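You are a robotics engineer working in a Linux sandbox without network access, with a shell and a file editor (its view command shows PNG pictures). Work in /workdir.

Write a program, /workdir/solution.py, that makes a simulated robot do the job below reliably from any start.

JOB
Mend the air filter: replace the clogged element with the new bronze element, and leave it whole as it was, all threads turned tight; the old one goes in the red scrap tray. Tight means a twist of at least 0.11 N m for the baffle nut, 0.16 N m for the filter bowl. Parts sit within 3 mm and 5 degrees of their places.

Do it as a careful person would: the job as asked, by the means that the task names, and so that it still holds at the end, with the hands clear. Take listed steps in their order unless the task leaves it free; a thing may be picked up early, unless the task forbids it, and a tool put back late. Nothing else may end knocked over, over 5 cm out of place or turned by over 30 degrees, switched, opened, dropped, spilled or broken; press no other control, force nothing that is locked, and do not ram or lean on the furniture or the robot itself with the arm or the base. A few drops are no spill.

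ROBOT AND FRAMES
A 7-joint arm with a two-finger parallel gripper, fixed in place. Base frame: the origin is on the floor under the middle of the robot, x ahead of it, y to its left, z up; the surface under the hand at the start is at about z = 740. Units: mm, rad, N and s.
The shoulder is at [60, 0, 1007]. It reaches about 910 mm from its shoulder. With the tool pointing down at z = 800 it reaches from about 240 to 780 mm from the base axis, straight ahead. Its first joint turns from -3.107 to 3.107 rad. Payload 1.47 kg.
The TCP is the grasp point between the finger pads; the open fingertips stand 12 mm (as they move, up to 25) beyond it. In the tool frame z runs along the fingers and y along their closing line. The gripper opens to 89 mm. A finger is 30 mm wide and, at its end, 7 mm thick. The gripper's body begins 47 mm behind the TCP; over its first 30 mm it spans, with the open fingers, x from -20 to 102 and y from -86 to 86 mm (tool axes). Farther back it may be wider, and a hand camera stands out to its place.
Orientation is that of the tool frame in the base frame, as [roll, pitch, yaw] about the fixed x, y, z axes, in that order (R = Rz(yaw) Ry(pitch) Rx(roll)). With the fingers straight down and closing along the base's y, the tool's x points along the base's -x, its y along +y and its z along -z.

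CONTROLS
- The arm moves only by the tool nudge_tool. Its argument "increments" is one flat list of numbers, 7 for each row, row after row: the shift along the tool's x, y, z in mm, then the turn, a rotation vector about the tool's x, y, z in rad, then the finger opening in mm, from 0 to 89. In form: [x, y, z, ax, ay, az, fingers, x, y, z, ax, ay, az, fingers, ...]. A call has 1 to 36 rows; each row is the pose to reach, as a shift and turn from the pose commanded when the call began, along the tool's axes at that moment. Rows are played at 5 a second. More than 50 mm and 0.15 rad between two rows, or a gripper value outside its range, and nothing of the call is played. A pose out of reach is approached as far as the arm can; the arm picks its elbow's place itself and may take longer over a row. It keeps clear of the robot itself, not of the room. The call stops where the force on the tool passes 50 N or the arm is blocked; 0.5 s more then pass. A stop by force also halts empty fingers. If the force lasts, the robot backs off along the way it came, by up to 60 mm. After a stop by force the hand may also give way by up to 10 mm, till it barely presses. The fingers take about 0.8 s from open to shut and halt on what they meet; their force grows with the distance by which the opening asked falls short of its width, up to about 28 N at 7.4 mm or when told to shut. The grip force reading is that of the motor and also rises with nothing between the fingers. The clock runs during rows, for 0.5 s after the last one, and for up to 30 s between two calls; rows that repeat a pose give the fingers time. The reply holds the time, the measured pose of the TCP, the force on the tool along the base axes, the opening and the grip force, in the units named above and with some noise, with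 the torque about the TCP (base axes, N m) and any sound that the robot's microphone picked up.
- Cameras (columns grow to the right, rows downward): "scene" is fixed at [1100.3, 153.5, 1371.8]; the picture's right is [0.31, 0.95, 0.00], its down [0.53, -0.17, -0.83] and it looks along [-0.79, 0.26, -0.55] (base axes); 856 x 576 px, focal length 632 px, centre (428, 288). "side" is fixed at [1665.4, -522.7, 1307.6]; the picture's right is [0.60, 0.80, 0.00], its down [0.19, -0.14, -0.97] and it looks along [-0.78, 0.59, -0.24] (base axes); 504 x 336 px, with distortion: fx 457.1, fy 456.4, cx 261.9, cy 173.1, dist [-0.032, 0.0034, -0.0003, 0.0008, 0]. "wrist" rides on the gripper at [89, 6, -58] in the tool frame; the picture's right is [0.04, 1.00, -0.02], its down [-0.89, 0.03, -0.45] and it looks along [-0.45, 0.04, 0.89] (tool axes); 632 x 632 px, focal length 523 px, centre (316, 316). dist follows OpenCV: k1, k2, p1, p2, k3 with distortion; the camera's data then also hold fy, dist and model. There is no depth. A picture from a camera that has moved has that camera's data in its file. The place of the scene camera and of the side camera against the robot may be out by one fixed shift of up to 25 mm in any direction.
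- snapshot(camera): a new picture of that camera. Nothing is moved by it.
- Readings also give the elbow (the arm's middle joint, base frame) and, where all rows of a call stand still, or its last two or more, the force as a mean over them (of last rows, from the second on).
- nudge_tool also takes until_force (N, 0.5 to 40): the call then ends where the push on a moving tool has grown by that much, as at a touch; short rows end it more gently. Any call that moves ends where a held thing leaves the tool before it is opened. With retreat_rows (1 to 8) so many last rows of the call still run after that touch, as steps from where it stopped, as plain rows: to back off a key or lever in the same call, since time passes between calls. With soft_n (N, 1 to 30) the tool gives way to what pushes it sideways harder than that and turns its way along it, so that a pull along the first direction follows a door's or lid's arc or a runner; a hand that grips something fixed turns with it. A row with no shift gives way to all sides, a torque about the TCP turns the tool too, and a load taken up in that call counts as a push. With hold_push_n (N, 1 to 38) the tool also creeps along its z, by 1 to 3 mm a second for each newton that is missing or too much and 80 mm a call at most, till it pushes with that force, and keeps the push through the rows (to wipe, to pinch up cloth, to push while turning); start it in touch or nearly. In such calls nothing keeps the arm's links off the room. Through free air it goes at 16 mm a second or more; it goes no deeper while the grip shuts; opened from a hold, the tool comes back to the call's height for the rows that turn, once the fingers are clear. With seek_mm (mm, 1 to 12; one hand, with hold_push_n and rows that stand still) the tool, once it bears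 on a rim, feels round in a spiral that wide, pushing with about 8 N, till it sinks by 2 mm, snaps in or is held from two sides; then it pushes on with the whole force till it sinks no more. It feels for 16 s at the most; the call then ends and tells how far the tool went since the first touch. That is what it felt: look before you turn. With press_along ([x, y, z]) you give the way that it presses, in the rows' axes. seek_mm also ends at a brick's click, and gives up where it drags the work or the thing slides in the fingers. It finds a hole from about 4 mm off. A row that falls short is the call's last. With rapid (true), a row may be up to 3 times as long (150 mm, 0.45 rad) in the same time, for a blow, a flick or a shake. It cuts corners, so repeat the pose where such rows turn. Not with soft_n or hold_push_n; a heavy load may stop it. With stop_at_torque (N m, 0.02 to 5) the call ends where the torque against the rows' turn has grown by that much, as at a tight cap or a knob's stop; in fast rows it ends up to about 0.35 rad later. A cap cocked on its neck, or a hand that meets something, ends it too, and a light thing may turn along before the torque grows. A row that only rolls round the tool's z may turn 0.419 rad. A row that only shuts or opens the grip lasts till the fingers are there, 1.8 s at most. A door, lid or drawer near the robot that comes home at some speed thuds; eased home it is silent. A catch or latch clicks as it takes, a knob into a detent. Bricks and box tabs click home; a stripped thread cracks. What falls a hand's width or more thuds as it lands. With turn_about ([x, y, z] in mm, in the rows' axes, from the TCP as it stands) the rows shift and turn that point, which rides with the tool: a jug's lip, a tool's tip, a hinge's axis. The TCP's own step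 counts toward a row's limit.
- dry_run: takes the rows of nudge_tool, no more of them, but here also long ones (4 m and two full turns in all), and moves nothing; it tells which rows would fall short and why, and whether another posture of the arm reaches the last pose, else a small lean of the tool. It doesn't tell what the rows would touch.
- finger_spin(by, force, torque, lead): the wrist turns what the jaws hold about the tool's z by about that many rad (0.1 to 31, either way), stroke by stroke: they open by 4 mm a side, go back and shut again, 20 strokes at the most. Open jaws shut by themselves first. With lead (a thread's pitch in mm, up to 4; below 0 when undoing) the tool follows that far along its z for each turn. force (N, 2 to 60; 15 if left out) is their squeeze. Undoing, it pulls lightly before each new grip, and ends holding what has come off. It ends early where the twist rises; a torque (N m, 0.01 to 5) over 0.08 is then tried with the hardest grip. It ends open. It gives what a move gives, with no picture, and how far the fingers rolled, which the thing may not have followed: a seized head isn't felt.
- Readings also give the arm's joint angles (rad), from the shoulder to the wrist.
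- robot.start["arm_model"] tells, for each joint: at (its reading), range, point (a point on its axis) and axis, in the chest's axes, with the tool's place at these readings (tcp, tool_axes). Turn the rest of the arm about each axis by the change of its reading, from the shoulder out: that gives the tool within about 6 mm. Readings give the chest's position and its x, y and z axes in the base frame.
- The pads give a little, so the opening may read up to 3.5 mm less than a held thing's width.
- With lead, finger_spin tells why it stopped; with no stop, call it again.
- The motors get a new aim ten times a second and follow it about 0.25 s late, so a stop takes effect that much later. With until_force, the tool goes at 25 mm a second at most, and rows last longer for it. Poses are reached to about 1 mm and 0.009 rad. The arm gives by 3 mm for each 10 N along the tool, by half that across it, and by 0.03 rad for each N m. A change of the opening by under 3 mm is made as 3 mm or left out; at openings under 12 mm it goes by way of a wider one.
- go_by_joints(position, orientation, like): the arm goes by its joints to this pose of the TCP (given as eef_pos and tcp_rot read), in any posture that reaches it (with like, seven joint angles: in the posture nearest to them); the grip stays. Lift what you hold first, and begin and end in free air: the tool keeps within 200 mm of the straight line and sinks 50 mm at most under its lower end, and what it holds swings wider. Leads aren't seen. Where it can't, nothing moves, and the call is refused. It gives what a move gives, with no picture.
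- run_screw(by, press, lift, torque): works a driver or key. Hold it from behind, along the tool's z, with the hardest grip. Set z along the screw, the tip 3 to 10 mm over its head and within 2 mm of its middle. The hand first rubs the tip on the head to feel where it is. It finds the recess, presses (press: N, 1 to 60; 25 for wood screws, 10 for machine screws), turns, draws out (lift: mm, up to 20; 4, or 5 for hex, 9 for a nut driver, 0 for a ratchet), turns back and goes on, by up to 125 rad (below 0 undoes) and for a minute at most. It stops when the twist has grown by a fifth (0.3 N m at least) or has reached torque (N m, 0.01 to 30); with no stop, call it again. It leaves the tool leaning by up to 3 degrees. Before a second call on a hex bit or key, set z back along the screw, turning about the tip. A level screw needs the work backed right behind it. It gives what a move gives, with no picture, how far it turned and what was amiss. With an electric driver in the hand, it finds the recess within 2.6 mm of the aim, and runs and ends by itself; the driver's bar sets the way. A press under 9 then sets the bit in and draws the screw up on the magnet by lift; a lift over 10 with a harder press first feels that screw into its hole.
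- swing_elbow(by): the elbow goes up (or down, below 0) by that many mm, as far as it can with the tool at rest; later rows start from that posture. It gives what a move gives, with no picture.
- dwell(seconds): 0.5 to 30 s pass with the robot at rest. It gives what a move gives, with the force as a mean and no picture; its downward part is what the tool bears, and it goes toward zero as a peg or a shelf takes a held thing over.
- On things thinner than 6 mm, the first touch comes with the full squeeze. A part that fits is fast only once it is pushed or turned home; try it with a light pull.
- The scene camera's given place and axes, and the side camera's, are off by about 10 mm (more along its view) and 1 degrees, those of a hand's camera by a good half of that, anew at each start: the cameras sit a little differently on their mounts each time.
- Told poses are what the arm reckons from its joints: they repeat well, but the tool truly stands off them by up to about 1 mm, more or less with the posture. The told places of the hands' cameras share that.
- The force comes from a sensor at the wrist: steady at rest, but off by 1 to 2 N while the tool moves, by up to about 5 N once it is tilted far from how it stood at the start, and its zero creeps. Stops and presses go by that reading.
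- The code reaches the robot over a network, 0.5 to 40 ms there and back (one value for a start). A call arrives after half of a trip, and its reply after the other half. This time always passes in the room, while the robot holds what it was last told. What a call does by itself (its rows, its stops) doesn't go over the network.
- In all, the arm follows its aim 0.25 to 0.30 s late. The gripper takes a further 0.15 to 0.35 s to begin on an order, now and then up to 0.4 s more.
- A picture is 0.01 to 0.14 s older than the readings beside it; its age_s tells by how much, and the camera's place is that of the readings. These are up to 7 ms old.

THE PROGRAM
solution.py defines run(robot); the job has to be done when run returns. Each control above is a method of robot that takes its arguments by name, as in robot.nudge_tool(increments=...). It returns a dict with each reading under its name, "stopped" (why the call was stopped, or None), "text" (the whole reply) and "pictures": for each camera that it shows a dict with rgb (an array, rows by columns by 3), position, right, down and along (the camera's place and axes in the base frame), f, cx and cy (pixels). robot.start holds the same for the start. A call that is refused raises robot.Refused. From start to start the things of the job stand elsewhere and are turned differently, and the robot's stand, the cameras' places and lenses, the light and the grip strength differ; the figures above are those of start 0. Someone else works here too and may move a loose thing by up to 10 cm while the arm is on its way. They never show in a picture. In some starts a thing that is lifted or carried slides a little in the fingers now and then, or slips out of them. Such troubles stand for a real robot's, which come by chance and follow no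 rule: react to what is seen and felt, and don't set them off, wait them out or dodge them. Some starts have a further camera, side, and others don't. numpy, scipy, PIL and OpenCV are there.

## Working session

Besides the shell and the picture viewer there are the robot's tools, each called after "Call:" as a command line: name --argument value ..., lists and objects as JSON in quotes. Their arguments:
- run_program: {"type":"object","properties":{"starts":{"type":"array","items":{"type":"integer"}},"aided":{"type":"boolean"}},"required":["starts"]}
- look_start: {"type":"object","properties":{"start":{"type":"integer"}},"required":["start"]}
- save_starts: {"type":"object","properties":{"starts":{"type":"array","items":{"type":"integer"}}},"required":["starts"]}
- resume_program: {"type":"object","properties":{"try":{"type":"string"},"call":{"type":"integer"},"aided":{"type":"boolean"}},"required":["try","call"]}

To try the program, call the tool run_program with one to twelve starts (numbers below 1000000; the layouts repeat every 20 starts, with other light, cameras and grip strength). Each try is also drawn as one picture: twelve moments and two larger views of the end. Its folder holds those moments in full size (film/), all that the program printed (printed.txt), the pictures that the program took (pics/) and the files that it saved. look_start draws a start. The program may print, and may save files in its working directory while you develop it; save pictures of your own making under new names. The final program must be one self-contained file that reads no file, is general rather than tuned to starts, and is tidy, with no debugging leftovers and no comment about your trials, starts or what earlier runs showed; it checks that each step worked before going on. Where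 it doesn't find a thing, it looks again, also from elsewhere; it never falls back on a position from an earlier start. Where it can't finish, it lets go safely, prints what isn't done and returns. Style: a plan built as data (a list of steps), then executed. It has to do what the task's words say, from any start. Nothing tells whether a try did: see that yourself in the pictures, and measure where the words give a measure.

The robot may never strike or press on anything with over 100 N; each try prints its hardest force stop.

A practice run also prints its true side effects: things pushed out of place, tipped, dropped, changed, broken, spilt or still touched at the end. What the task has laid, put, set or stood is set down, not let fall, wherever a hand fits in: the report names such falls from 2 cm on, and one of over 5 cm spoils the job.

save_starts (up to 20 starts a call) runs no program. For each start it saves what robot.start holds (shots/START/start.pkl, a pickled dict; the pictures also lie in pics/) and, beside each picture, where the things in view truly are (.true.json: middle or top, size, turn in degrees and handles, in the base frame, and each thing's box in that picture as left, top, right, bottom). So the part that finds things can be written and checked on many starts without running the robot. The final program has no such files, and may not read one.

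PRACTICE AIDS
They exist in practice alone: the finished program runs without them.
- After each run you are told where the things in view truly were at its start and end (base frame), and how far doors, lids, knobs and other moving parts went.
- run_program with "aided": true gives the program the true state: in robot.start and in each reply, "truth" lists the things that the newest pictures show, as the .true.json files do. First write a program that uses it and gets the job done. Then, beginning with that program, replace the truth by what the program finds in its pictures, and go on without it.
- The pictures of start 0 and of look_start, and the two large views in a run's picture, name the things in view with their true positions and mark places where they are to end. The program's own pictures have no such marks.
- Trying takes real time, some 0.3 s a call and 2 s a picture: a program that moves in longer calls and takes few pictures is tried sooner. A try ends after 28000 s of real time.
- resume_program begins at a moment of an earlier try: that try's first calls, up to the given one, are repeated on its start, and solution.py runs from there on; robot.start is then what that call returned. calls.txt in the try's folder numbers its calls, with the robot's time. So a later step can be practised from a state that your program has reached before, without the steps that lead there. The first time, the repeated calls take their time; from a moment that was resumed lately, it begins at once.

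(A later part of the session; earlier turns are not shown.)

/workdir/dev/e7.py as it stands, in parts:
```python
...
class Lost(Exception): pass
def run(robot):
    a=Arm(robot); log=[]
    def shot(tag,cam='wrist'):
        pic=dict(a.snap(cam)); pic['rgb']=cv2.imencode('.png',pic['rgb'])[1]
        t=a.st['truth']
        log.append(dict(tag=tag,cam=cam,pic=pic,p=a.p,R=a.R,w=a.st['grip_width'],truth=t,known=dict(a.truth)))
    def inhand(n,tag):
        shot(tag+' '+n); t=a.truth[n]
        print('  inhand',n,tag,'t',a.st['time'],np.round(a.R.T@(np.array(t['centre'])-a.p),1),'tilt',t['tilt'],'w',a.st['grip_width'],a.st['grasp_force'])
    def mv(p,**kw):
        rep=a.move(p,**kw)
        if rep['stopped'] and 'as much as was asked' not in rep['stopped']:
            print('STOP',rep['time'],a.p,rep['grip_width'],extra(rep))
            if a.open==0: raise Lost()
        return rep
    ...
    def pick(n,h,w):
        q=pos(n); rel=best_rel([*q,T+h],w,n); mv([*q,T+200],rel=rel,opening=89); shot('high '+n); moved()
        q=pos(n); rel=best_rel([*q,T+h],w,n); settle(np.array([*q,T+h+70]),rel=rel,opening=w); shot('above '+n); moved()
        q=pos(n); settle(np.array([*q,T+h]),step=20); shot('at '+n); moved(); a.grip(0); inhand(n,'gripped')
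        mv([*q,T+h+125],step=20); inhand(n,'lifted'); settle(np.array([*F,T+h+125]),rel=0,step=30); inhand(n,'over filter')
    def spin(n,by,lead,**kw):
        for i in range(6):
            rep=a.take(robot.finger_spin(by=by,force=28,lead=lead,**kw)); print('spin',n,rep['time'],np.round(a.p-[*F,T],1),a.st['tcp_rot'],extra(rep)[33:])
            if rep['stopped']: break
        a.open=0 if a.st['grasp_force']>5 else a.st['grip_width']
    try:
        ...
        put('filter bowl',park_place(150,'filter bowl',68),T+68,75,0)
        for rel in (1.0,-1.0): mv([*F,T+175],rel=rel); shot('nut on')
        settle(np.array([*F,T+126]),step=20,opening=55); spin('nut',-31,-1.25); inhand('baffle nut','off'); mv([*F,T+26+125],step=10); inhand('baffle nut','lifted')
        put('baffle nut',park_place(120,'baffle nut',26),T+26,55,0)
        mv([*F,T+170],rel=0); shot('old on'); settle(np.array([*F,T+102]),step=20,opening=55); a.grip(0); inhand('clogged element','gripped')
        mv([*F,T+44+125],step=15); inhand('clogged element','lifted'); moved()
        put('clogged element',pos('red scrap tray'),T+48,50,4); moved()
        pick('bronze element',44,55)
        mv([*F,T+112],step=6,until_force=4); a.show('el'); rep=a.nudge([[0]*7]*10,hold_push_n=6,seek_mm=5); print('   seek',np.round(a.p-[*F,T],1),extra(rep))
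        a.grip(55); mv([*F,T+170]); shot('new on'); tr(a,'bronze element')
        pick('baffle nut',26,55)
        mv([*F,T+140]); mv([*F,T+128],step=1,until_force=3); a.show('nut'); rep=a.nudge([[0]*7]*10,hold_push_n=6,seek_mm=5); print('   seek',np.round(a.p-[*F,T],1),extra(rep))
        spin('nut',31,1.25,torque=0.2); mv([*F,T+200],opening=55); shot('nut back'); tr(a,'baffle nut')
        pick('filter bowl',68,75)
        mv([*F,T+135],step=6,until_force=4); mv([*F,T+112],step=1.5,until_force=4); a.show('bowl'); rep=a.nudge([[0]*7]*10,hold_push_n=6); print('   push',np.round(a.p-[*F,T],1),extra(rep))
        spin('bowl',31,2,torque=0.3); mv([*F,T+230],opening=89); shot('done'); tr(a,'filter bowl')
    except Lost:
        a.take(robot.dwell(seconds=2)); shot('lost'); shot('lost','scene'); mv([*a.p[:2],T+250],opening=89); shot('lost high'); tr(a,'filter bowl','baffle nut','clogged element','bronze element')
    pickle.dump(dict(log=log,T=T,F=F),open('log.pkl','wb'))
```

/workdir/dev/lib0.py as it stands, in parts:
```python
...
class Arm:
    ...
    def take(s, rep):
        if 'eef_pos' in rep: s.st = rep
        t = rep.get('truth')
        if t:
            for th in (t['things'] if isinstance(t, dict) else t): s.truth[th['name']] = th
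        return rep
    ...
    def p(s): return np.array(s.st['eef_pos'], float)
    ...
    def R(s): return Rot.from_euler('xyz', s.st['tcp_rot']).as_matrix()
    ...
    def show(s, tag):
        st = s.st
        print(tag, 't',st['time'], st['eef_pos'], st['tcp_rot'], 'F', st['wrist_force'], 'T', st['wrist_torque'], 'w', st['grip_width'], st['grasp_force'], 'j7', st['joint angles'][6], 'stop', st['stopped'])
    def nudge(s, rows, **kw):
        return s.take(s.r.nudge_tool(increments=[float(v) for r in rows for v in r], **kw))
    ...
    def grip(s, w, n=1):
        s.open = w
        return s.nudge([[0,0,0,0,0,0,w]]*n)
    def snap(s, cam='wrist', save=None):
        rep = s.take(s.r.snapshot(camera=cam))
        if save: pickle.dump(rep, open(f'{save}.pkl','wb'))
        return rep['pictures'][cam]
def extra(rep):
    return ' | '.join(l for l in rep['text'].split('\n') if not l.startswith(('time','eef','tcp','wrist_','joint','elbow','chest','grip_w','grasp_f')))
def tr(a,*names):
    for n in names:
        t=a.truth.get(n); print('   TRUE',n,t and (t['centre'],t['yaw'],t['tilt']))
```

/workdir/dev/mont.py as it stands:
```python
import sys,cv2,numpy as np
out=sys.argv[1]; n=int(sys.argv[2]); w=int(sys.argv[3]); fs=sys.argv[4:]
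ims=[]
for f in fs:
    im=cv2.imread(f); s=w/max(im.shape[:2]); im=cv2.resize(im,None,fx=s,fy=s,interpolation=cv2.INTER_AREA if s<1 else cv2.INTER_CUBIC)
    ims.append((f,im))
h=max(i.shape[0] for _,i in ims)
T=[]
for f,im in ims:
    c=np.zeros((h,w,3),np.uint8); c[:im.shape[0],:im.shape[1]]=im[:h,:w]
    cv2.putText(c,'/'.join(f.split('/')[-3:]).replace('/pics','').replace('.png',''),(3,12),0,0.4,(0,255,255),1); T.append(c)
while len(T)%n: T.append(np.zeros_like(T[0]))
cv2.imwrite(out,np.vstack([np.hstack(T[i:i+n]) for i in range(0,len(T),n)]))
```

Call:
run_program --starts '[1,2,3,4,5,6]' --aided true

```text
start 1: the program ran to its end; ended at 630 s after 145 calls; force stops 0; side effects: none; picture: runs/009_start1/film.png
truly, at the start (base frame, mm): bronze element middle [260.0, 496.0, 766.0], turned 6.0 degrees; baffle nut middle [109.0, 443.0, 855.0], turned -107.0 degrees; filter bowl middle [109.0, 443.0, 847.0], turned -3.0 degrees; clogged element middle [109.0, 443.0, 824.0], turned -3.0 degrees; red scrap tray top [313.0, 372.0, 749.0], turned -91.0 degrees; scrap tray middle [313.0, 372.0, 760.0], turned -91.0 degrees
truly, at the end (base frame, mm): bronze element middle [109.0, 442.0, 824.0], turned 12.0 degrees; baffle nut middle [109.0, 443.0, 852.0], turned -99.0 degrees; filter bowl middle [109.0, 443.0, 847.0], turned 132.0 degrees; clogged element middle [312.0, 373.0, 770.0], turned -88.0 degrees; red scrap tray top [313.0, 372.0, 749.0], turned -91.0 degrees; scrap tray middle [313.0, 372.0, 760.0], turned -91.0 degrees; filter leaflet middle [344.0, 734.0, 878.0], turned -14.0 degrees
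0
  inhand bronze element over filter t 329.3 [-0.9 -0.8 21.9] tilt 0 w 28.5 24.4
el t 332.2 [109.0, 442.6, 856.8] [3.138, -0.005, 1.464] F [0.0, -0.1, -0.7] T [0.02, 0.01, 0.02] w 28.5 24.9 j7 0.084 stop None
   seek [  0.2  -1.1 100.8] mean force: [-0.58, 0.53, 4.71] | the tool went since the first touch: [-0.1, -1.4, -0.8] | stopped in row 10: it sank and bears again, or is held from two sides; the commanded pose is now the measured one
   TRUE bronze element ([109.0, 442.0, 824.0], 12.0, 0)
MOVED bronze element [260.0, 496.0, 766.0] [109.0, 442.0, 824.0] at 344.6 [ 20.6 525.2 944.1]
  inhand baffle nut gripped t 350.9 [ 0.1 -0.9 17.5] tilt 0 w 33.9 24.8
  inhand baffle nut lifted t 353.2 [ 0.6 -0.9 18.1] tilt 1 w 33.9 24.2
  inhand baffle nut over filter t 355.6 [ 0.3 -0.8 18.1] tilt 0 w 33.9 24.4
nut t 358.5 [108.9, 442.6, 878.2] [3.14, -0.005, 1.461] F [-0.3, 0.2, -0.9] T [0.02, 0.02, 0.03] w 33.9 25.0 j7 0.042 stop stopped in row 8: the force on the tool changed by as much as was asked; the commanded pose now lies on the row's line, as far along as the tool got
   seek [  0.4  -0.3 133.2] mean force: [-1.05, -1.17, 5.77] | the tool went since the first touch: [0.5, 0.1, -0.1] | stopped in row 10: it sank and bears again, or is held from two sides; the commanded pose is now the measured one
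spin nut 432.9 [  0.2   0.3 129. ] [3.136, 0.003, -1.164]  fingers rolled: 18.326 | strokes: 7
spin nut 497.9 [ -0.4   0.3 126.5] [-3.129, 0.007, -1.168] fingers rolled: 15.708 | strokes: 6
spin nut 534.8 [ -0.3   0.4 126.2] [3.133, -0.014, 1.686]  fingers rolled: 4.067 | strokes: 4 | stopped: the twist at the wrist rose to the torque asked for
   TRUE baffle nut ([109.0, 443.0, 852.0], -99.0, 0)
  inhand filter bowl gripped t 543.2 [-0.2 -0.2 13.9] tilt 0 w 50.4 24.7
  inhand filter bowl lifted t 545.3 [ 0.7 -0.2 14.4] tilt 0 w 50.4 25.0
  inhand filter bowl over filter t 547.7 [ 0.2 -1.  14.5] tilt 1 w 50.4 24.6
bowl t 553.3 [109.2, 443.1, 866.4] [3.14, 0.003, 1.463] F [0.1, 0.0, 0.7] T [0.01, -0.03, 0.01] w 50.4 25.1 j7 0.061 stop stopped in row 11: the force on the tool changed by as much as was asked; the commanded pose now lies on the row's line, as far along as the tool got
   push [2.000e-01 1.000e-01 1.214e+02] mean force: [-0.23, -2.29, 5.03]
spin bowl 629.0 [  0.2   0.2 117.1] [-3.134, 0.004, 2.265]  | fingers rolled: 15.656 | strokes: 8 | stopped: the twist at the wrist rose to the torque asked for
   TRUE filter bowl ([109.0, 443.0, 847.0], 132.0, 0)

start 2: the program ran to its end; ended at 656 s after 145 calls; force stops 0; side effects: none; picture: runs/009_start2/film.png
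truly, at the start (base frame, mm): bronze element middle [550.0, 323.0, 760.0], turned -51.0 degrees; baffle nut middle [252.0, 475.0, 846.0], turned -10.0 degrees; filter bowl middle [252.0, 475.0, 841.0], turned 75.0 degrees; clogged element middle [252.0, 475.0, 818.0], turned -10.0 degrees; red scrap tray top [420.0, 438.0, 743.0], turned -135.0 degrees; scrap tray middle [420.0, 438.0, 754.0], turned -135.0 degrees
truly, at the end (base frame, mm): bronze element middle [252.0, 475.0, 818.0], turned -16.0 degrees; baffle nut middle [252.0, 475.0, 846.0], turned -137.0 degrees; filter bowl middle [252.0, 475.0, 841.0], turned -149.0 degrees; clogged element middle [420.0, 437.0, 764.0], turned 53.0 degrees; red scrap tray top [420.0, 438.0, 743.0], turned -135.0 degrees; scrap tray middle [420.0, 438.0, 754.0], turned -135.0 degrees; filter leaflet middle [329.0, 756.0, 872.0], turned -22.0 degrees
] tilt 0 w 29.7 28.2
  inhand bronze element over filter t 347.9 [-0.2  1.3 22.6] tilt 0 w 29.7 27.4
el t 350.8 [252.0, 474.9, 851.0] [3.14, 0.002, 1.187] F [0.1, 0.1, -0.5] T [-0.02, 0.0, 0.01] w 29.7 27.7 j7 0.216 stop None
   seek [ -0.5  -0.6 102. ] mean force: [-1.29, -0.19, 4.46] | the tool went since the first touch: [-0.5, -1.3, 0.1] | stopped in row 10: it sank and bears again, or is held from two sides; the commanded pose is now the measured one
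   TRUE bronze element ([252.0, 475.0, 818.0], -16.0, 0)
MOVED bronze element [550.0, 323.0, 760.0] [252.0, 475.0, 818.0] at 364.7 [309.6 367.9 938.8]
  inhand baffle nut gripped t 371.6 [-0.1  0.4 18.8] tilt 0 w 34.1 28.3
  inhand baffle nut lifted t 373.7 [-0.2  0.1 18.9] tilt 0 w 34.1 27.7
  inhand baffle nut over filter t 377.6 [-1.5  0.7 18.8] tilt 0 w 34.1 28.1
nut t 380.6 [251.8, 476.1, 874.6] [3.142, -0.005, 1.189] F [-0.3, 0.5, 0.5] T [0.02, 0.01, 0.0] w 34.1 28.0 j7 0.208 stop stopped in row 8: the force on the tool changed by as much as was asked; the commanded pose now lies on the row's line, as far along as the tool got
   seek [ -0.6   2.  133.7] mean force: [-1.48, 0.5, 5.76] | the tool went since the first touch: [0.0, 0.1, 0.0] | stopped in row 10: it sank and bears again, or is held from two sides; the commanded pose is now the measured one
spin nut 456.0 [ -0.6   0.7 129. ] [3.14, -0.005, -1.431] | fingers rolled: 18.326 | strokes: 7
spin nut 520.9 [ -0.6   0.8 125.6] [3.133, 0.01, -1.433]  fingers rolled: 15.708 | strokes: 6
spin nut 557.5 [ -0.8   1.1 125.5] [-3.136, 0.0, 2.079]  fingers rolled: 3.578 | strokes: 4 | stopped: the twist at the wrist rose to the torque asked for
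   TRUE baffle nut ([252.0, 475.0, 846.0], -137.0, 0)
  inhand filter bowl gripped t 566.9 [-0.5  1.4 15.3] tilt 0 w 51.7 27.4
  inhand filter bowl lifted t 568.9 [-0.3  1.4 14.4] tilt 0 w 51.7 28.2
  inhand filter bowl over filter t 572.2 [-1.   0.7 14.9] tilt 0 w 51.7 27.7
bowl t 578.0 [251.2, 476.1, 860.7] [3.142, 0.0, 1.185] F [-1.4, 2.0, -0.3] T [-0.01, -0.01, 0.01] w 51.7 27.4 j7 0.175 stop stopped in row 11: the force on the tool changed by as much as was asked; the commanded pose now lies on the row's line, as far along as the tool got
   push [ -0.8   1.1 121.7] mean force: [-2.51, -0.63, 5.17]
spin bowl 654.0 [ -0.8   0.9 117.5] [3.13, -0.019, 2.016]  fingers rolled: 15.638 | strokes: 8 | stopped: the twist at the wrist rose to the torque asked for
   TRUE filter bowl ([252.0, 475.0, 841.0], -149.0, 0)

start 3: the program crashed; ended at 1303 s after 1039 calls; force stops 2, the hardest at 71 N; side effects: af bowl is still touched; picture: runs/009_start3/film.png
truly, at the start (base frame, mm): bronze element middle [23.0, 556.0, 765.0], turned 81.0 degrees; baffle nut middle [-11.0, 471.0, 851.0], turned 15.0 degrees; filter bowl middle [-11.0, 471.0, 846.0], turned -80.0 degrees; clogged element middle [-11.0, 471.0, 823.0], turned 15.0 degrees; red scrap tray top [226.0, 494.0, 748.0], turned 96.0 degrees
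truly, at the end (base frame, mm): bronze element middle [23.0, 556.0, 765.0], turned 81.0 degrees; baffle nut middle [-11.0, 471.0, 851.0], turned 15.0 degrees; filter bowl middle [-11.0, 471.0, 850.0], turned 136.0 degrees; clogged element middle [-11.0, 471.0, 823.0], turned 15.0 degrees; red scrap tray top [226.0, 494.0, 748.0], turned 96.0 degrees; filter leaflet middle [-69.0, 734.0, 876.0], turned 25.0 degrees; scrap tray middle [226.0, 494.0, 759.0], turned 96.0 degrees
^^^^^^^^^^^^^^
  File "solution.py", line 125, in put
    mv([*q,z+12],step=25); inhand(n,'low'); mv([*q,z-8],step=2,until_force=3); a.show('set '+n)
                                            ~~^^^^^^^^^^^^^^^^^^^^^^^^^^^^^^^
  File "solution.py", line 86, in mv
    rep=a.move(p,**kw)
  File "solution.py", line 47, in move
    s.move((s.p+p)/2, yaw=s.yaw+dy/2, step=step, **kw)
    ~~~~~~^^^^^^^^^^^^^^^^^^^^^^^^^^^^^^^^^^^^^^^^^^^^
  File "solution.py", line 48, in move
    return s.move(p, yaw=yaw, step=step, **kw)
           ~~~~~~^^^^^^^^^^^^^^^^^^^^^^^^^^^^^
  File "solution.py", line 48, in move
    return s.move(p, yaw=yaw, step=step, **kw)
           ~~~~~~^^^^^^^^^^^^^^^^^^^^^^^^^^^^^
  File "solution.py", line 48, in move
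    return s.move(p, yaw=yaw, step=step, **kw)
           ~~~~~~^^^^^^^^^^^^^^^^^^^^^^^^^^^^^
  [Previous line repeated 981 more times]
  File "solution.py", line 47, in move
    s.move((s.p+p)/2, yaw=s.yaw+dy/2, step=step, **kw)
    ~~~~~~^^^^^^^^^^^^^^^^^^^^^^^^^^^^^^^^^^^^^^^^^^^^
  File "solution.py", line 54, in move
    return s.nudge(rows, **kw)
           ~~~~~~~^^^^^^^^^^^^
  File "solution.py", line 29, in nudge
    return s.take(s.r.nudge_tool(increments=[float(v) for r in rows for v in r], **kw))
                  ~~~~~~~~~~~~~~^^^^^^^^^^^^^^^^^^^^^^^^^^^^^^^^^^^^^^^^^^^^^^^^^^^^^^
    ~~~~~~~~~^^^^^^^^^^^^^^^^^^^^^^^^^^^^^^^^^^^^^^^^^^^^^^^^^^^^^^^^^^^^^^^^^^^^^^^^^^^^^^^^^^^^
    for chunk in iterable:
                 ^^^^^^^^
    yield from _iterencode_dict(o, _current_indent_level)
    yield from chunks
    yield from chunks
    yield buf + _floatstr(value)
                ~~~~~~~~~^^^^^^^
RecursionError: maximum recursion depth exceeded

start 4: the program ran to its end; ended at 675 s after 147 calls; force stops 0; side effects: none; picture: runs/009_start4/film.png
truly, at the start (base frame, mm): bronze element middle [532.0, 439.0, 769.0], turned -64.0 degrees; baffle nut middle [145.0, 515.0, 856.0], turned -174.0 degrees; filter bowl middle [145.0, 515.0, 849.0], turned 52.0 degrees; clogged element middle [145.0, 515.0, 827.0], turned 8.0 degrees; red scrap tray top [356.0, 612.0, 752.0], turned -142.0 degrees; scrap tray middle [356.0, 612.0, 763.0], turned -142.0 degrees
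truly, at the end (base frame, mm): bronze element middle [145.0, 515.0, 827.0], turned -27.0 degrees; baffle nut middle [145.0, 515.0, 855.0], turned -129.0 degrees; filter bowl middle [145.0, 515.0, 849.0], turned 9.0 degrees; clogged element middle [356.0, 612.0, 773.0], turned 49.0 degrees; red scrap tray top [356.0, 612.0, 752.0], turned -142.0 degrees; scrap tray middle [356.0, 612.0, 763.0], turned -142.0 degrees; filter leaflet middle [162.0, 842.0, 881.0], turned 9.0 degrees
 t 346.4 [-0.8  0.1 23. ] tilt 0 w 28.4 28.4
  inhand bronze element lifted t 348.4 [-0.9 -0.5 23.1] tilt 0 w 28.4 27.4
  inhand bronze element over filter t 353.5 [-0.9  0.1 23.4] tilt 0 w 28.4 27.9
el t 356.4 [144.6, 515.2, 858.8] [3.14, 0.0, 1.41] F [-0.2, -0.1, -0.5] T [0.02, -0.03, -0.02] w 28.4 28.5 j7 0.255 stop None
   seek [  0.5  -0.2 102.1] mean force: [0.84, -0.27, 5.03] | the tool went since the first touch: [0.4, -1.6, 0.1] | stopped in row 10: it sank and bears again, or is held from two sides; the commanded pose is now the measured one
   TRUE bronze element ([145.0, 515.0, 827.0], -27.0, 0)
MOVED bronze element [532.0, 439.0, 769.0] [145.0, 515.0, 827.0] at 370.5 [ 39.  462.1 947. ]
  inhand baffle nut gripped t 377.1 [ 0.3  0.3 19.5] tilt 0 w 33.8 27.5
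  inhand baffle nut lifted t 379.2 [ 0.3  0.3 19.4] tilt 0 w 33.8 27.6
  inhand baffle nut over filter t 383.9 [ 0.6 -0.6 19.5] tilt 0 w 33.8 27.9
nut t 386.8 [145.4, 514.9, 881.8] [-3.14, -0.002, 1.405] F [0.3, -0.5, 0.8] T [0.03, -0.04, -0.02] w 33.8 27.3 j7 0.192 stop stopped in row 7: the force on the tool changed by as much as was asked; the commanded pose now lies on the row's line, as far along as the tool got
   seek [  0.4  -0.6 133.3] mean force: [0.0, -0.24, 6.4] | the tool went since the first touch: [0.0, -0.5, -0.5]
spin nut 473.2 [  0.9   0.6 130. ] [-3.133, 0.002, -1.182] | fingers rolled: 18.326 | strokes: 7
spin nut 539.5 [1.000e-01 1.300e+00 1.264e+02] [3.133, -0.003, -1.181] | fingers rolled: 15.708 | strokes: 6
spin nut 575.8 [  0.8   0.4 126.1] [-3.135, 0.002, 1.167] | fingers rolled: 3.578 | strokes: 4 | stopped: the twist at the wrist rose to the torque asked for
   TRUE baffle nut ([145.0, 515.0, 855.0], -129.0, 0)
  inhand filter bowl gripped t 585.8 [-0.2 -0.1 14.9] tilt 0 w 50.4 27.5
  inhand filter bowl lifted t 587.8 [ 0.   0.4 14.5] tilt 0 w 50.4 27.5
  inhand filter bowl over filter t 591.3 [ 0.5  0.3 14.8] tilt 0 w 50.4 27.7
bowl t 597.1 [145.4, 515.0, 869.5] [3.14, 0.004, 1.405] F [-0.1, 0.2, 0.8] T [0.04, -0.06, 0.0] w 50.4 27.5 j7 0.176 stop stopped in row 11: the force on the tool changed by as much as was asked; the commanded pose now lies on the row's line, as far along as the tool got
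   push [  0.4   0.  121.5] mean force: [0.72, -0.79, 5.04]
spin bowl 673.4 [  0.7   0.3 116.7] [3.138, -0.004, 1.208]  fingers rolled: 15.603 | strokes: 8 | stopped: the twist at the wrist rose to the torque asked for
   TRUE filter bowl ([145.0, 515.0, 849.0], 9.0, 0)

start 5: the program ran to its end; ended at 684 s after 147 calls; force stops 0; side effects: none; picture: runs/009_start5/film.png
truly, at the start (base frame, mm): bronze element middle [408.0, -256.0, 751.0], turned -7.0 degrees; baffle nut middle [461.0, -35.0, 837.0], turned -76.0 degrees; filter bowl middle [461.0, -35.0, 831.0], turned -76.0 degrees; clogged element middle [461.0, -35.0, 809.0], turned -76.0 degrees; red scrap tray top [591.0, -314.0, 734.0], turned 119.0 degrees
truly, at the end (base frame, mm): bronze element middle [461.0, -36.0, 809.0], turned 30.0 degrees; baffle nut middle [461.0, -35.0, 837.0], turned 137.0 degrees; filter bowl middle [461.0, -35.0, 831.0], turned -25.0 degrees; clogged element middle [591.0, -313.0, 755.0], turned -45.0 degrees; red scrap tray top [591.0, -314.0, 734.0], turned 119.0 degrees; filter leaflet middle [761.0, 21.0, 863.0], turned -67.0 degrees; scrap tray middle [591.0, -314.0, 745.0], turned 119.0 degrees
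0 w 29.2 27.8
  inhand bronze element lifted t 365.7 [-0.5 -0.4 22.5] tilt 0 w 29.2 28.0
  inhand bronze element over filter t 369.5 [ 0.2  0.  21.9] tilt 1 w 29.2 27.7
el t 372.5 [460.6, -35.3, 841.5] [-3.14, 0.002, -0.088] F [-0.1, -0.3, -0.5] T [0.06, -0.03, 0.0] w 29.2 27.6 j7 0.0 stop None
   seek [  0.3  -1.7 101.1] mean force: [-0.69, -0.59, 4.45] | the tool went since the first touch: [-0.5, -1.4, -0.2] | stopped in row 10: it sank and bears again, or is held from two sides; the commanded pose is now the measured one
   TRUE bronze element ([461.0, -36.0, 809.0], 30.0, 0)
MOVED bronze element [408.0, -256.0, 751.0] [461.0, -36.0, 809.0] at 384.5 [ 517.5 -140.1  930.8]
  inhand baffle nut gripped t 390.7 [-0.7  0.4 19.6] tilt 0 w 34.0 27.8
  inhand baffle nut lifted t 392.8 [ 0.2 -0.2 19.3] tilt 0 w 34.0 27.9
  inhand baffle nut over filter t 396.0 [ 0.3  0.1 19.4] tilt 0 w 34.0 27.6
nut t 399.0 [461.5, -35.4, 864.0] [3.141, 0.002, -0.085] F [0.2, -0.2, 0.5] T [0.0, -0.04, -0.02] w 34.0 27.6 j7 0.005 stop stopped in row 8: the force on the tool changed by as much as was asked; the commanded pose now lies on the row's line, as far along as the tool got
   seek [  0.3   0.  134. ] mean force: [0.68, -0.19, 5.94] | the tool went since the first touch: [-0.2, 0.5, 0.0]
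spin nut 483.4 [ 1.000e-01 -6.000e-01  1.306e+02] [3.129, -0.005, -2.714]  | fingers rolled: 18.326 | strokes: 7
spin nut 550.2 [  0.3  -0.4 128.3] [3.14, -0.004, -2.716] | fingers rolled: 15.708 | strokes: 6
spin nut 587.5 [ 7.000e-01 -1.000e-01  1.276e+02] [-3.138, 0.005, 0.559]  fingers rolled: 3.595 | strokes: 4 | stopped: the twist at the wrist rose to the torque asked for
   TRUE baffle nut ([461.0, -35.0, 837.0], 137.0, 0)
  inhand filter bowl gripped t 597.2 [-0.8 -0.6 13.7] tilt 0 w 52.0 28.0
  inhand filter bowl lifted t 599.3 [-0.1 -0.9 13.9] tilt 0 w 52.0 27.4
  inhand filter bowl over filter t 602.5 [-0.2  0.4 13.7] tilt 0 w 52.0 27.9
bowl t 608.6 [461.4, -35.7, 850.4] [-3.138, 0.002, -0.08] F [0.0, -0.6, 0.2] T [0.09, 0.0, -0.02] w 52.0 28.0 j7 -0.009 stop stopped in row 13: the force on the tool changed by as much as was asked; the commanded pose now lies on the row's line, as far along as the tool got
   push [  0.4  -0.7 120.4] mean force: [-2.2, -0.32, 5.06]
spin bowl 682.9 [  0.5  -0.4 116.8] [-3.136, -0.007, 0.738]  | fingers rolled: 15.621 | strokes: 8 | stopped: the twist at the wrist rose to the torque asked for
   TRUE filter bowl ([461.0, -35.0, 831.0], -25.0, 0)

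start 6: the program ran to its end; ended at 681 s after 146 calls; force stops 0; side effects: none; picture: runs/009_start6/film.png
truly, at the start (base frame, mm): bronze element middle [314.0, 486.0, 768.0], turned -156.0 degrees; baffle nut middle [212.0, 471.0, 854.0], turned -7.0 degrees; filter bowl middle [212.0, 471.0, 849.0], turned 87.0 degrees; clogged element middle [212.0, 471.0, 826.0], turned -7.0 degrees; red scrap tray top [484.0, 438.0, 751.0], turned 53.0 degrees
truly, at the end (base frame, mm): bronze element middle [213.0, 471.0, 826.0], turned -88.0 degrees; baffle nut middle [212.0, 471.0, 854.0], turned -145.0 degrees; filter bowl middle [212.0, 471.0, 848.0], turned 43.0 degrees; clogged element middle [485.0, 438.0, 772.0], turned -109.0 degrees; red scrap tray top [484.0, 438.0, 751.0], turned 53.0 degrees; filter leaflet middle [254.0, 721.0, 880.0], turned 5.0 degrees; scrap tray middle [484.0, 438.0, 762.0], turned 53.0 degrees
ilt 0 w 29.9 28.0
  inhand bronze element lifted t 363.9 [ 0.9  0.1 23. ] tilt 1 w 29.9 28.4
  inhand bronze element over filter t 367.1 [ 1.5 -0.2 23.5] tilt 0 w 29.9 27.9
el t 370.0 [212.6, 471.7, 858.8] [3.138, -0.004, 1.26] F [0.0, -0.1, -1.4] T [0.02, 0.01, -0.01] w 29.9 27.6 j7 0.222 stop None
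   seek [  1.2  -2.2 102.1] mean force: [0.02, -0.63, 4.42] | the tool went since the first touch: [0.7, -2.2, -0.2]
   TRUE bronze element ([213.0, 471.0, 826.0], -88.0, 0)
MOVED bronze element [314.0, 486.0, 768.0] [213.0, 471.0, 826.0] at 394.4 [304.8 395.9 947.6]
  inhand baffle nut gripped t 400.2 [ 0.6  0.1 18.7] tilt 0 w 35.1 27.4
  inhand baffle nut lifted t 402.2 [ 1.2  0.3 18.7] tilt 1 w 35.1 27.8
  inhand baffle nut over filter t 406.4 [ 1.3 -0.5 18.3] tilt 0 w 35.1 27.5
nut t 409.5 [212.2, 470.5, 880.4] [3.142, 0.002, 1.256] F [0.7, -0.7, 0.7] T [-0.11, -0.04, -0.02] w 35.1 27.7 j7 0.202 stop stopped in row 9: the force on the tool changed by as much as was asked; the commanded pose now lies on the row's line, as far along as the tool got
   seek [ 1.000e-01 -9.000e-01  1.333e+02] mean force: [0.55, -0.39, 5.63] | the tool went since the first touch: [-0.1, -0.5, -0.1] | stopped in row 10: it sank and bears again, or is held from two sides; the commanded pose is now the measured one
spin nut 482.0 [  0.8   0.8 129.7] [-3.128, 0.009, -1.377] | fingers rolled: 18.326 | strokes: 7
spin nut 548.7 [  1.1   0.  126.3] [-3.133, 0.012, -1.386]  fingers rolled: 15.708 | strokes: 6
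spin nut 584.5 [ 4.000e-01 -1.000e-01  1.256e+02] [3.129, -0.002, 1.943] | fingers rolled: 3.595 | strokes: 4 | stopped: the twist at the wrist rose to the torque asked for
   TRUE baffle nut ([212.0, 471.0, 854.0], -145.0, 0)
  inhand filter bowl gripped t 594.4 [-0.1 -0.2 15.2] tilt 0 w 52.5 27.4
  inhand filter bowl lifted t 596.4 [-0.7 -0.5 15.6] tilt 0 w 52.5 28.1
  inhand filter bowl over filter t 598.8 [-0.5 -1.2 15.5] tilt 0 w 52.5 27.7
bowl t 604.5 [212.6, 471.4, 868.7] [-3.138, -0.002, 1.26] F [1.1, -0.2, 0.5] T [0.05, 0.1, -0.01] w 52.5 27.1 j7 0.141 stop stopped in row 11: the force on the tool changed by as much as was asked; the commanded pose now lies on the row's line, as far along as the tool got
   push [  0.6   0.5 121.7] mean force: [0.52, -3.11, 4.99]
spin bowl 679.8 [  0.8  -0.3 117.2] [3.134, -0.016, 2.088] | fingers rolled: 15.638 | strokes: 8 | stopped: the twist at the wrist rose to the torque asked for
   TRUE filter bowl ([212.0, 471.0, 848.0], 43.0, 0)
```

```bash
cd /workdir; head -20 runs/009_start3/printed.txt | cut -c1-420; sed -n 20,45p runs/009_start3/calls.txt | tr '\n' ';'; grep -h "spin bowl\|spin nut" runs/009_start[12456]/printed.txt | grep -v "rose to\|18.326\|15.708" | cut -c1-170; grep -h "STOP" runs/009_start[12456]/printed.txt | cut -c1-200
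```

```text
spin bowl 98.2 [  0.2  -1.4 122.7] [3.136, 0.005, 1.878]  fingers rolled: -11.38 | strokes: 7 | stopped: it turns too hard, or the strokes slip, at about 1.06 N m
  inhand filter bowl off t 98.2 [ 1.5  0.1 16.7] tilt 0 w 63.6 0.0
  inhand filter bowl lifted t 99.8 [ 0.6 -0.2 87.5] tilt 0 w 63.6 0.1
  inhand filter bowl over t 101.7 [-86.5 123.5  87.3] tilt 0 w 63.6 0.0
  inhand filter bowl low t 103.5 [-84.7 123.4 -26.8] tilt 0 w 63.6 0.0
set filter bowl t 106.0 [-156.1, 433.1, 804.2] [3.14, -0.002, 2.435] F [-0.1, 0.1, -0.2] T [-0.02, -0.03, 0.02] w 63.6 0.1 j7 -0.131 stop None
   TRUE filter bowl ([-11.0, 471.0, 850.0], -152.0, 0)
spin nut 180.7 [ -0.2  -0.6 137.3] [-3.133, 0.003, -1.154] | fingers rolled: -13.806 | strokes: 6
spin nut 226.8 [  0.2  -0.6 141.3] [3.135, 0.003, 2.574] | fingers rolled: -3.194 | strokes: 5 | stopped: it turns too hard, or the strokes slip, at about 0.95 N m
  inhand baffle nut off t 226.8 [ 0.6  0.2 34.3] tilt 0 w 65.5 0.0
  inhand baffle nut lifted t 227.6 [-0.3  0.  44.7] tilt 0 w 65.5 0.1
STOP 230.0 [ -1.1 464.1 893.5] 65.1 stops so far: 1, the hardest at 59 N | stopped in row 9: the force on the tool passed its limit at 59 N (the readings are from after the stop); the commanded pose is now the measured one
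  inhand baffle nut over t 230.0 [ 7.5 -7.8 42.8] tilt 0 w 65.1 0.1
STOP 231.4 [  1.1 475.5 890.6] 68.6 stops so far: 2, the hardest at 71 N | stopped in row 4: the force on the tool passed its limit at 71 N (the readings are from after the stop); the commanded pose is now the measured one
  inhand baffle nut low t 231.4 [-4.8 -8.9 40.4] tilt 0 w 68.6 0.9
Traceback (most recent call last):
20 23.2 s nudge_tool;21 24.0 s nudge_tool;22 24.0 s snapshot;23 24.0 s snapshot;24 25.6 s nudge_tool;25 26.3 s nudge_tool;26 26.3 s snapshot;27 98.2 s finger_spin;28 98.2 s snapshot;29 99.8 s nudge_tool;30 99.8 s snapshot;31 101.7 s nudge_tool;32 101.7 s snapshot;33 103.5 s nudge_tool;34 103.5 s snapshot;35 106.0 s nudge_tool;36 107.3 s nudge_tool;37 108.3 s nudge_tool;38 108.3 s snapshot;39 109.2 s nudge_tool;40 109.2 s snapshot;41 110.6 s nudge_tool;42 110.6 s snapshot;43 114.2 s nudge_tool;44 114.2 s snapshot;45 115.3 s nudge_tool;spin bowl 102.1 [-1.000e-01  1.000e-01  1.237e+02] [-3.138, -0.007, -2.091] | fingers rolled: -14.504 | strokes: 7
spin bowl 134.5 [8.000e-01 1.000e-01 1.307e+02] [-3.14, -0.002, -2.096]  3 | stopped: it has come off its thread and is still held
spin nut 224.0 [-1.000e-01  2.000e-01  1.297e+02] [-3.131, -0.009, -1.447] | fingers rolled: -16.93 | strokes: 6
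spin nut 284.6 [ -0.6   0.5 137.1] [-3.126, -0.002, -1.433] : 5 | stopped: it has come off its thread and is still held
spin bowl 92.1 [ -1.2   1.  130.8] [-3.131, -0.005, -1.676] : 6 | stopped: it has come off its thread and is still held
spin nut 184.8 [ -0.6   1.3 131.5] [-3.138, 0.005, -1.724] | fingers rolled: -16.93 | strokes: 6
spin nut 250.2 [ -0.7   0.4 136.6] [3.126, 0.005, -1.728] fingers rolled: -12.566 | strokes: 5
spin nut 297.9 [ -0.8   1.3 145.2] [3.126, 0.002, -1.726]  4 | stopped: it has come off its thread and is still held
spin bowl 96.3 [  0.7   0.5 124.3] [3.138, 0.005, -1.984]  | fingers rolled: -14.661 | strokes: 6
spin bowl 114.4 [  1.5  -0.8 129.7] [3.133, 0.003, -1.461]  2 | stopped: it has come off its thread and is still held
spin nut 207.2 [  0.3   0.9 130. ] [3.136, 0.01, -1.518] | fingers rolled: -16.93 | strokes: 6
spin nut 271.3 [ 7.000e-01 -1.000e-01  1.329e+02] [3.135, 0.0, -1.506] fingers rolled: -12.566 | strokes: 5
spin nut 304.5 [  0.2  -0.4 139.8] [-3.14, -0.002, -1.501]  3 | stopped: it has come off its thread and is still held
spin bowl 103.2 [  0.6  -0.9 125. ] [-3.14, 0.005, 2.606] | fingers rolled: -16.074 | strokes: 7
spin bowl 121.1 [ -1.1   0.5 130.2] [3.142, 0.004, 2.606]  2 | stopped: it has come off its thread and is still held
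spin nut 210.9 [  0.4  -0.8 130.5] [3.131, 0.013, 2.567] | fingers rolled: -16.232 | strokes: 6
spin nut 275.4 [  0.2  -0.4 133. ] [3.138, 0.0, 2.581] | fingers rolled: -12.566 | strokes: 5
spin nut 322.5 [ 3.000e-01 -1.000e-01  1.391e+02] [3.141, 0.003, 2.581]  4 | stopped: it has come off its thread and is still held
spin bowl 95.9 [  0.2   0.3 125.1] [-3.138, -0.004, -2.302]  fingers rolled: -14.486 | strokes: 6
spin bowl 113.7 [  0.6   1.3 131. ] [-3.14, -0.005, -1.6] 2 | stopped: it has come off its thread and is still held
spin nut 205.2 [  0.8   0.8 130.3] [3.128, 0.014, -1.646] fingers rolled: -16.93 | strokes: 6
spin nut 268.8 [  0.7   0.4 133.3] [3.126, 0.007, -1.653] | fingers rolled: -12.566 | strokes: 5
spin nut 315.4 [  1.    0.7 141.1] [3.14, 0.004, -1.642]  4 | stopped: it has come off its thread and is still held
```

```bash
cd /workdir
cat > dev/e8.py <<'EOF'
def run(robot):
    a = Arm(robot); a.open=0
    a.show('now'); a.snap(); tr(a,'filter bowl')
    a.grip(0,2); a.show('grip'); tr(a,'filter bowl')
    for i in range(10):
        rep=a.nudge([[0,0,-0.1,0,0,-0.25,0]]*2); print(a.st['eef_pos'],a.st['wrist_force'],a.st['wrist_torque'],a.st['grip_width'],rep['stopped'],a.truth['filter bowl']['centre'],a.truth['filter bowl']['yaw'])
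    rep=a.nudge([[0,0,-i,0,0,0,0] for i in range(1,8)],until_force=8); a.show('pull'); a.snap(); tr(a,'filter bowl')
EOF
cat dev/lib0.py dev/e8.py > solution.py; python3 dev/mont.py tmp/a.png 3 500 runs/009_start3/film/0[0-1]*.png $(ls runs/009_start3/pics/*wrist.png | sed -n 9,12p)
```

```text
(no output)
```

Call:
resume_program --try "009_start3" --call 27 --aided true

```text
start 3: the program ran to its end; ended at 112 s after 14 calls; force stops 0; side effects: af bowl is still touched; picture: runs/010_start3/film.png
truly, at the start (base frame, mm): bronze element middle [23.0, 556.0, 765.0], turned 81.0 degrees; baffle nut middle [-11.0, 471.0, 851.0], turned 15.0 degrees; filter bowl middle [-11.0, 471.0, 846.0], turned -80.0 degrees; clogged element middle [-11.0, 471.0, 823.0], turned 15.0 degrees; red scrap tray top [226.0, 494.0, 748.0], turned 96.0 degrees
truly, at the end (base frame, mm): bronze element middle [23.0, 556.0, 765.0], turned 81.0 degrees; baffle nut middle [-11.0, 471.0, 851.0], turned 15.0 degrees; filter bowl middle [-10.0, 470.0, 850.0], turned -149.0 degrees; clogged element middle [-11.0, 471.0, 823.0], turned 15.0 degrees; red scrap tray top [226.0, 494.0, 748.0], turned 96.0 degrees; scrap tray middle [226.0, 494.0, 759.0], turned 96.0 degrees; filter leaflet middle [-69.0, 734.0, 876.0], turned 25.0 degrees
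now t 98.2 [-10.8, 469.5, 866.6] [3.137, 0.005, 1.878] F [-0.1, 0.1, -0.1] T [-0.02, -0.03, 0.02] w 63.6 0.0 j7 -0.045 stop it turns too hard, or the strokes slip, at about 1.06 N m
   TRUE filter bowl ([-11.0, 471.0, 850.0], -152.0, 0)
grip t 100.3 [-10.8, 469.5, 866.7] [3.137, 0.005, 1.878] F [-0.2, 0.2, 0.0] T [-0.04, -0.03, 0.01] w 51.5 26.5 j7 -0.045 stop None
   TRUE filter bowl ([-11.0, 471.0, 850.0], -152.0, 0)
[-10.3, 469.2, 866.7] [-0.5, -0.2, 0.1] [-0.03, -0.02, -0.56] 52.3 None [-11.0, 471.0, 850.0] -149.0
[-10.3, 469.7, 867.0] [2.0, 0.2, 0.7] [0.0, -0.04, -0.23] 50.7 None [-11.0, 471.0, 850.0] -149.0
[-10.0, 470.0, 867.0] [2.6, 2.1, 0.0] [0.01, -0.1, -0.56] 52.3 None [-11.0, 471.0, 850.0] -149.0
[-10.2, 470.2, 867.7] [2.0, 2.8, -0.1] [0.01, -0.09, -0.22] 50.7 None [-11.0, 471.0, 850.0] -149.0
[-10.1, 470.5, 867.8] [1.5, 4.8, -0.1] [0.2, -0.12, -0.59] 52.3 None [-11.0, 471.0, 850.0] -149.0
[-11.3, 470.9, 868.0] [0.7, 2.5, 0.5] [0.11, -0.09, -0.22] 51.1 None [-11.0, 471.0, 850.0] -149.0
[-10.9, 471.0, 867.9] [-0.2, 4.0, 0.7] [0.04, -0.07, -0.67] 51.9 None [-11.0, 471.0, 850.0] -149.0
[-11.0, 471.1, 868.1] [0.5, 4.2, -0.2] [0.14, -0.01, -0.21] 51.5 None [-11.0, 471.0, 850.0] -149.0
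[-11.4, 470.4, 868.0] [-1.8, 3.6, -0.1] [0.06, -0.01, -0.72] 51.9 None [-11.0, 471.0, 850.0] -149.0
[-11.5, 469.3, 868.2] [-2.4, 0.8, 0.8] [0.01, 0.01, -0.28] 51.5 None [-11.0, 471.0, 850.0] -149.0
pull t 112.2 [-11.1, 469.0, 868.2] [-3.138, 0.0, -1.91] F [-0.6, -0.2, 1.3] T [-0.06, -0.02, 0.0] w 51.5 24.5 j7 -2.452 stop stopped in row 5: the force on the tool changed by as much as was asked; the commanded pose now lies on the row's line, as far along as the tool got
   TRUE filter bowl ([-10.0, 470.0, 850.0], -149.0, 0)
```

View /workdir/tmp/a.png

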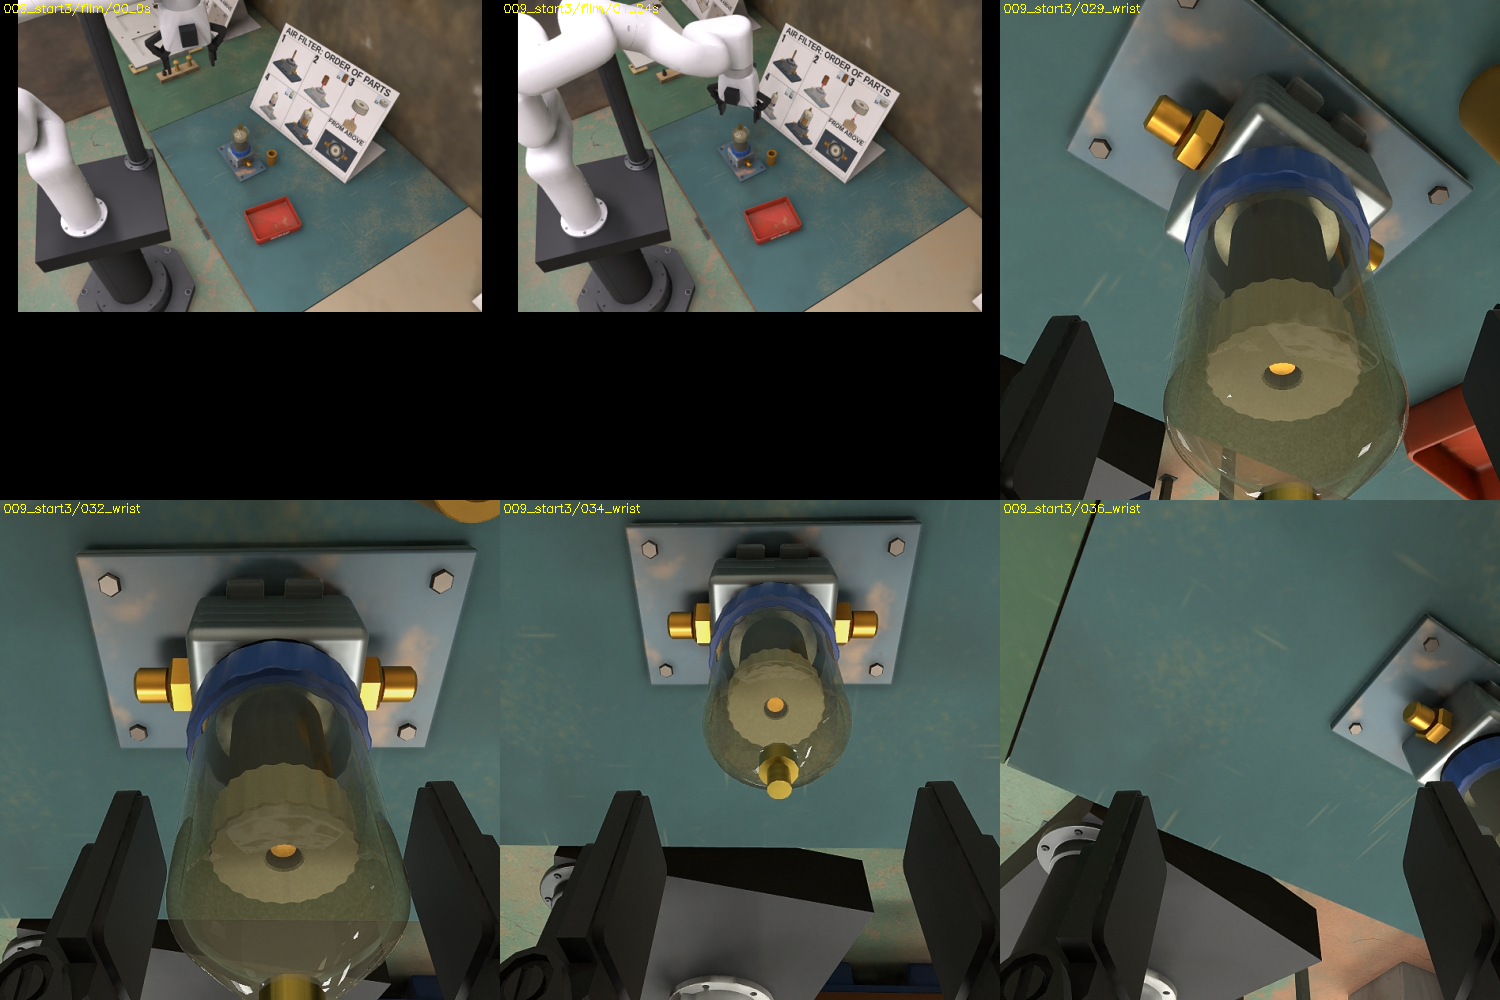

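```bash
cd /workdir; cat > dev/e8.py <<'EOF'
def run(robot):
    a = Arm(robot); a.open=0
    a.snap(); a.grip(0,2)
    def pr(rep): print(a.st['eef_pos'],a.st['wrist_force'],a.st['wrist_torque'][2],a.st['grip_width'],(rep['stopped'] or '')[:30],a.truth['filter bowl']['centre'],a.truth['filter bowl']['yaw'],a.truth['filter bowl']['tilt'])
    for i in range(4):
        rep=a.nudge([[0,0,0.08,0,0,0.25,0]]*2); pr(rep)
    print('undo')
    for i in range(10):
        rep=a.nudge([[0,0,-0.08,0,0,-0.25,0]]*2); pr(rep)
    rep=a.nudge([[0,0,-i,0,0,0,0] for i in range(1,8)],until_force=8); pr(rep)
EOF
cat dev/lib0.py dev/e8.py > solution.py
```

```text
(no output)
```

Call:
resume_program --try "009_start3" --call 27 --aided true

```text
start 3: the program ran to its end; ended at 115 s after 17 calls; force stops 0; side effects: af bowl is still touched; picture: runs/011_start3/film.png
truly, at the start (base frame, mm): bronze element middle [23.0, 556.0, 765.0], turned 81.0 degrees; baffle nut middle [-11.0, 471.0, 851.0], turned 15.0 degrees; filter bowl middle [-11.0, 471.0, 846.0], turned -80.0 degrees; clogged element middle [-11.0, 471.0, 823.0], turned 15.0 degrees; red scrap tray top [226.0, 494.0, 748.0], turned 96.0 degrees
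truly, at the end (base frame, mm): bronze element middle [23.0, 556.0, 765.0], turned 81.0 degrees; baffle nut middle [-11.0, 471.0, 851.0], turned 15.0 degrees; filter bowl middle [-12.0, 468.0, 857.0], turned -66.0 degrees; clogged element middle [-11.0, 471.0, 823.0], turned 15.0 degrees; red scrap tray top [226.0, 494.0, 748.0], turned 96.0 degrees; filter leaflet middle [-69.0, 734.0, 876.0], turned 25.0 degrees; scrap tray middle [226.0, 494.0, 759.0], turned 96.0 degrees
[-11.1, 469.4, 866.6] [-0.6, 0.4, -0.1] -0.01 51.5  [-11.0, 471.0, 850.0] -166.0 0
[-11.4, 469.8, 866.5] [-2.5, 1.2, -0.1] 0.03 51.5  [-11.0, 471.0, 850.0] 180.0 0
[-11.7, 469.8, 866.4] [-3.1, 1.5, 0.0] 0.05 51.1  [-11.0, 471.0, 850.0] 166.0 0
[-11.9, 470.0, 866.4] [-2.9, 1.7, 0.0] 0.04 51.1  [-11.0, 471.0, 850.0] 151.0 0
undo
[-11.7, 469.8, 866.4] [-2.9, 0.9, -0.1] -0.01 51.1  [-11.0, 471.0, 850.0] 165.0 0
[-11.4, 469.6, 866.5] [-3.0, 1.1, 0.1] -0.02 51.1  [-11.0, 471.0, 850.0] 180.0 0
[-11.1, 469.7, 866.6] [-1.8, 0.1, -0.1] 0.02 51.1  [-11.0, 471.0, 850.0] -166.0 0
[-10.6, 469.4, 866.9] [-0.1, 0.3, 0.4] 0.05 51.1  [-11.0, 471.0, 850.0] -152.0 0
[-10.5, 469.4, 866.9] [-0.4, 0.1, -0.1] 0.01 51.1  [-11.0, 470.0, 850.0] -137.0 0
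[-10.3, 469.5, 866.9] [-0.1, 0.4, -0.2] 0.01 51.1  [-11.0, 470.0, 850.0] -123.0 0
[-10.1, 469.5, 867.0] [0.4, 2.4, -0.1] 0.01 51.1  [-11.0, 470.0, 850.0] -108.0 0
[-10.1, 470.0, 866.9] [0.4, 2.7, -0.1] 0.0 51.1  [-11.0, 470.0, 850.0] -94.0 0
[-10.4, 470.5, 867.3] [0.3, 3.2, -0.1] 0.01 51.1  [-11.0, 470.0, 851.0] -80.0 1
[-10.3, 470.8, 867.5] [0.4, 3.2, 0.0] 0.0 51.1  [-11.0, 470.0, 851.0] -65.0 0
[-10.9, 468.9, 873.5] [-0.2, 0.1, -0.8] 0.0 51.1  [-12.0, 468.0, 857.0] -66.0 1
```

```bash
cd /workdir
python3 - <<'EOF'
s=open('dev/e7.py').read()
s=s.replace("""        print('  inhand',n,tag,'t',a.st['time'],np.round(a.R.T@(np.array(t['centre'])-a.p),1),'tilt',t['tilt'],'w',a.st['grip_width'],a.st['grasp_force'])""",
"""        o=a.R.T@(np.array(t['centre'])-a.p)
        if tag in('off','gripped'): ref[n]=o
        if np.linalg.norm(o-ref[n])>2.2 or t['tilt']>1: print('  SLID',n,tag,'t',a.st['time'],np.round(ref[n],1),np.round(o,1),'tilt',t['tilt'],'w',a.st['grip_width'],a.st['grasp_force'])""")
s=s.replace("a=Arm(robot); log=[]","a=Arm(robot); log=[]; ref={}; a.show=lambda t:None; tr=lambda *x:None")
s=s.replace("""        for i in range(6):
            rep=a.take(robot.finger_spin(by=by,force=28,lead=lead,**kw)); print('spin',n,rep['time'],np.round(a.p-[*F,T],1),a.st['tcp_rot'],extra(rep)[33:])
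            if rep['stopped']: break
""","""        z0=a.p[2]; tot=0
        for i in range(8):
            rep=a.take(robot.finger_spin(by=by if by>0 else -12.5,force=28,lead=lead,**kw)); tot+=rep['fingers rolled']
            if rep['stopped'] and by<0 and 'come off' not in rep['stopped']:
                print('JAM',n,tot,rep['stopped']); a.grip(0,2); a.nudge([[0,0,0.1*i,0,0,0.33*i,0] for i in (1,2,3)]); continue
            if rep['stopped']: break
            if by<0: a.open=rep['grip_width']; mv([*F,z0+abs(tot*lead)/6.283])
        else: raise Lost()
        print(n,round(tot,1),round(a.p[2]-z0,1),rep['stopped'][:20],end='; ')
""")
s=s.replace("print('   seek',np.round(a.p-[*F,T],1),extra(rep))","print('z',round(a.p[2]-T,1),end='; ')").replace("print('   push',np.round(a.p-[*F,T],1),extra(rep))","print('z',round(a.p[2]-T,1),end='; ')")
s=s.replace("        pick('baffle nut',26,55)","        start.pop('bronze element',0); pick('baffle nut',26,55)")
s=s.replace("tr(a,'filter bowl','baffle nut','clogged element','bronze element')","print('LOST',[(k,v['centre'],v['tilt']) for k,v in a.truth.items() if k in ('filter bowl','baffle nut','clogged element','bronze element')])")
open('dev/e7.py','w').write(s)
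EOF
cat dev/lib0.py dev/e7.py > solution.py
```

```text
(no output)
```

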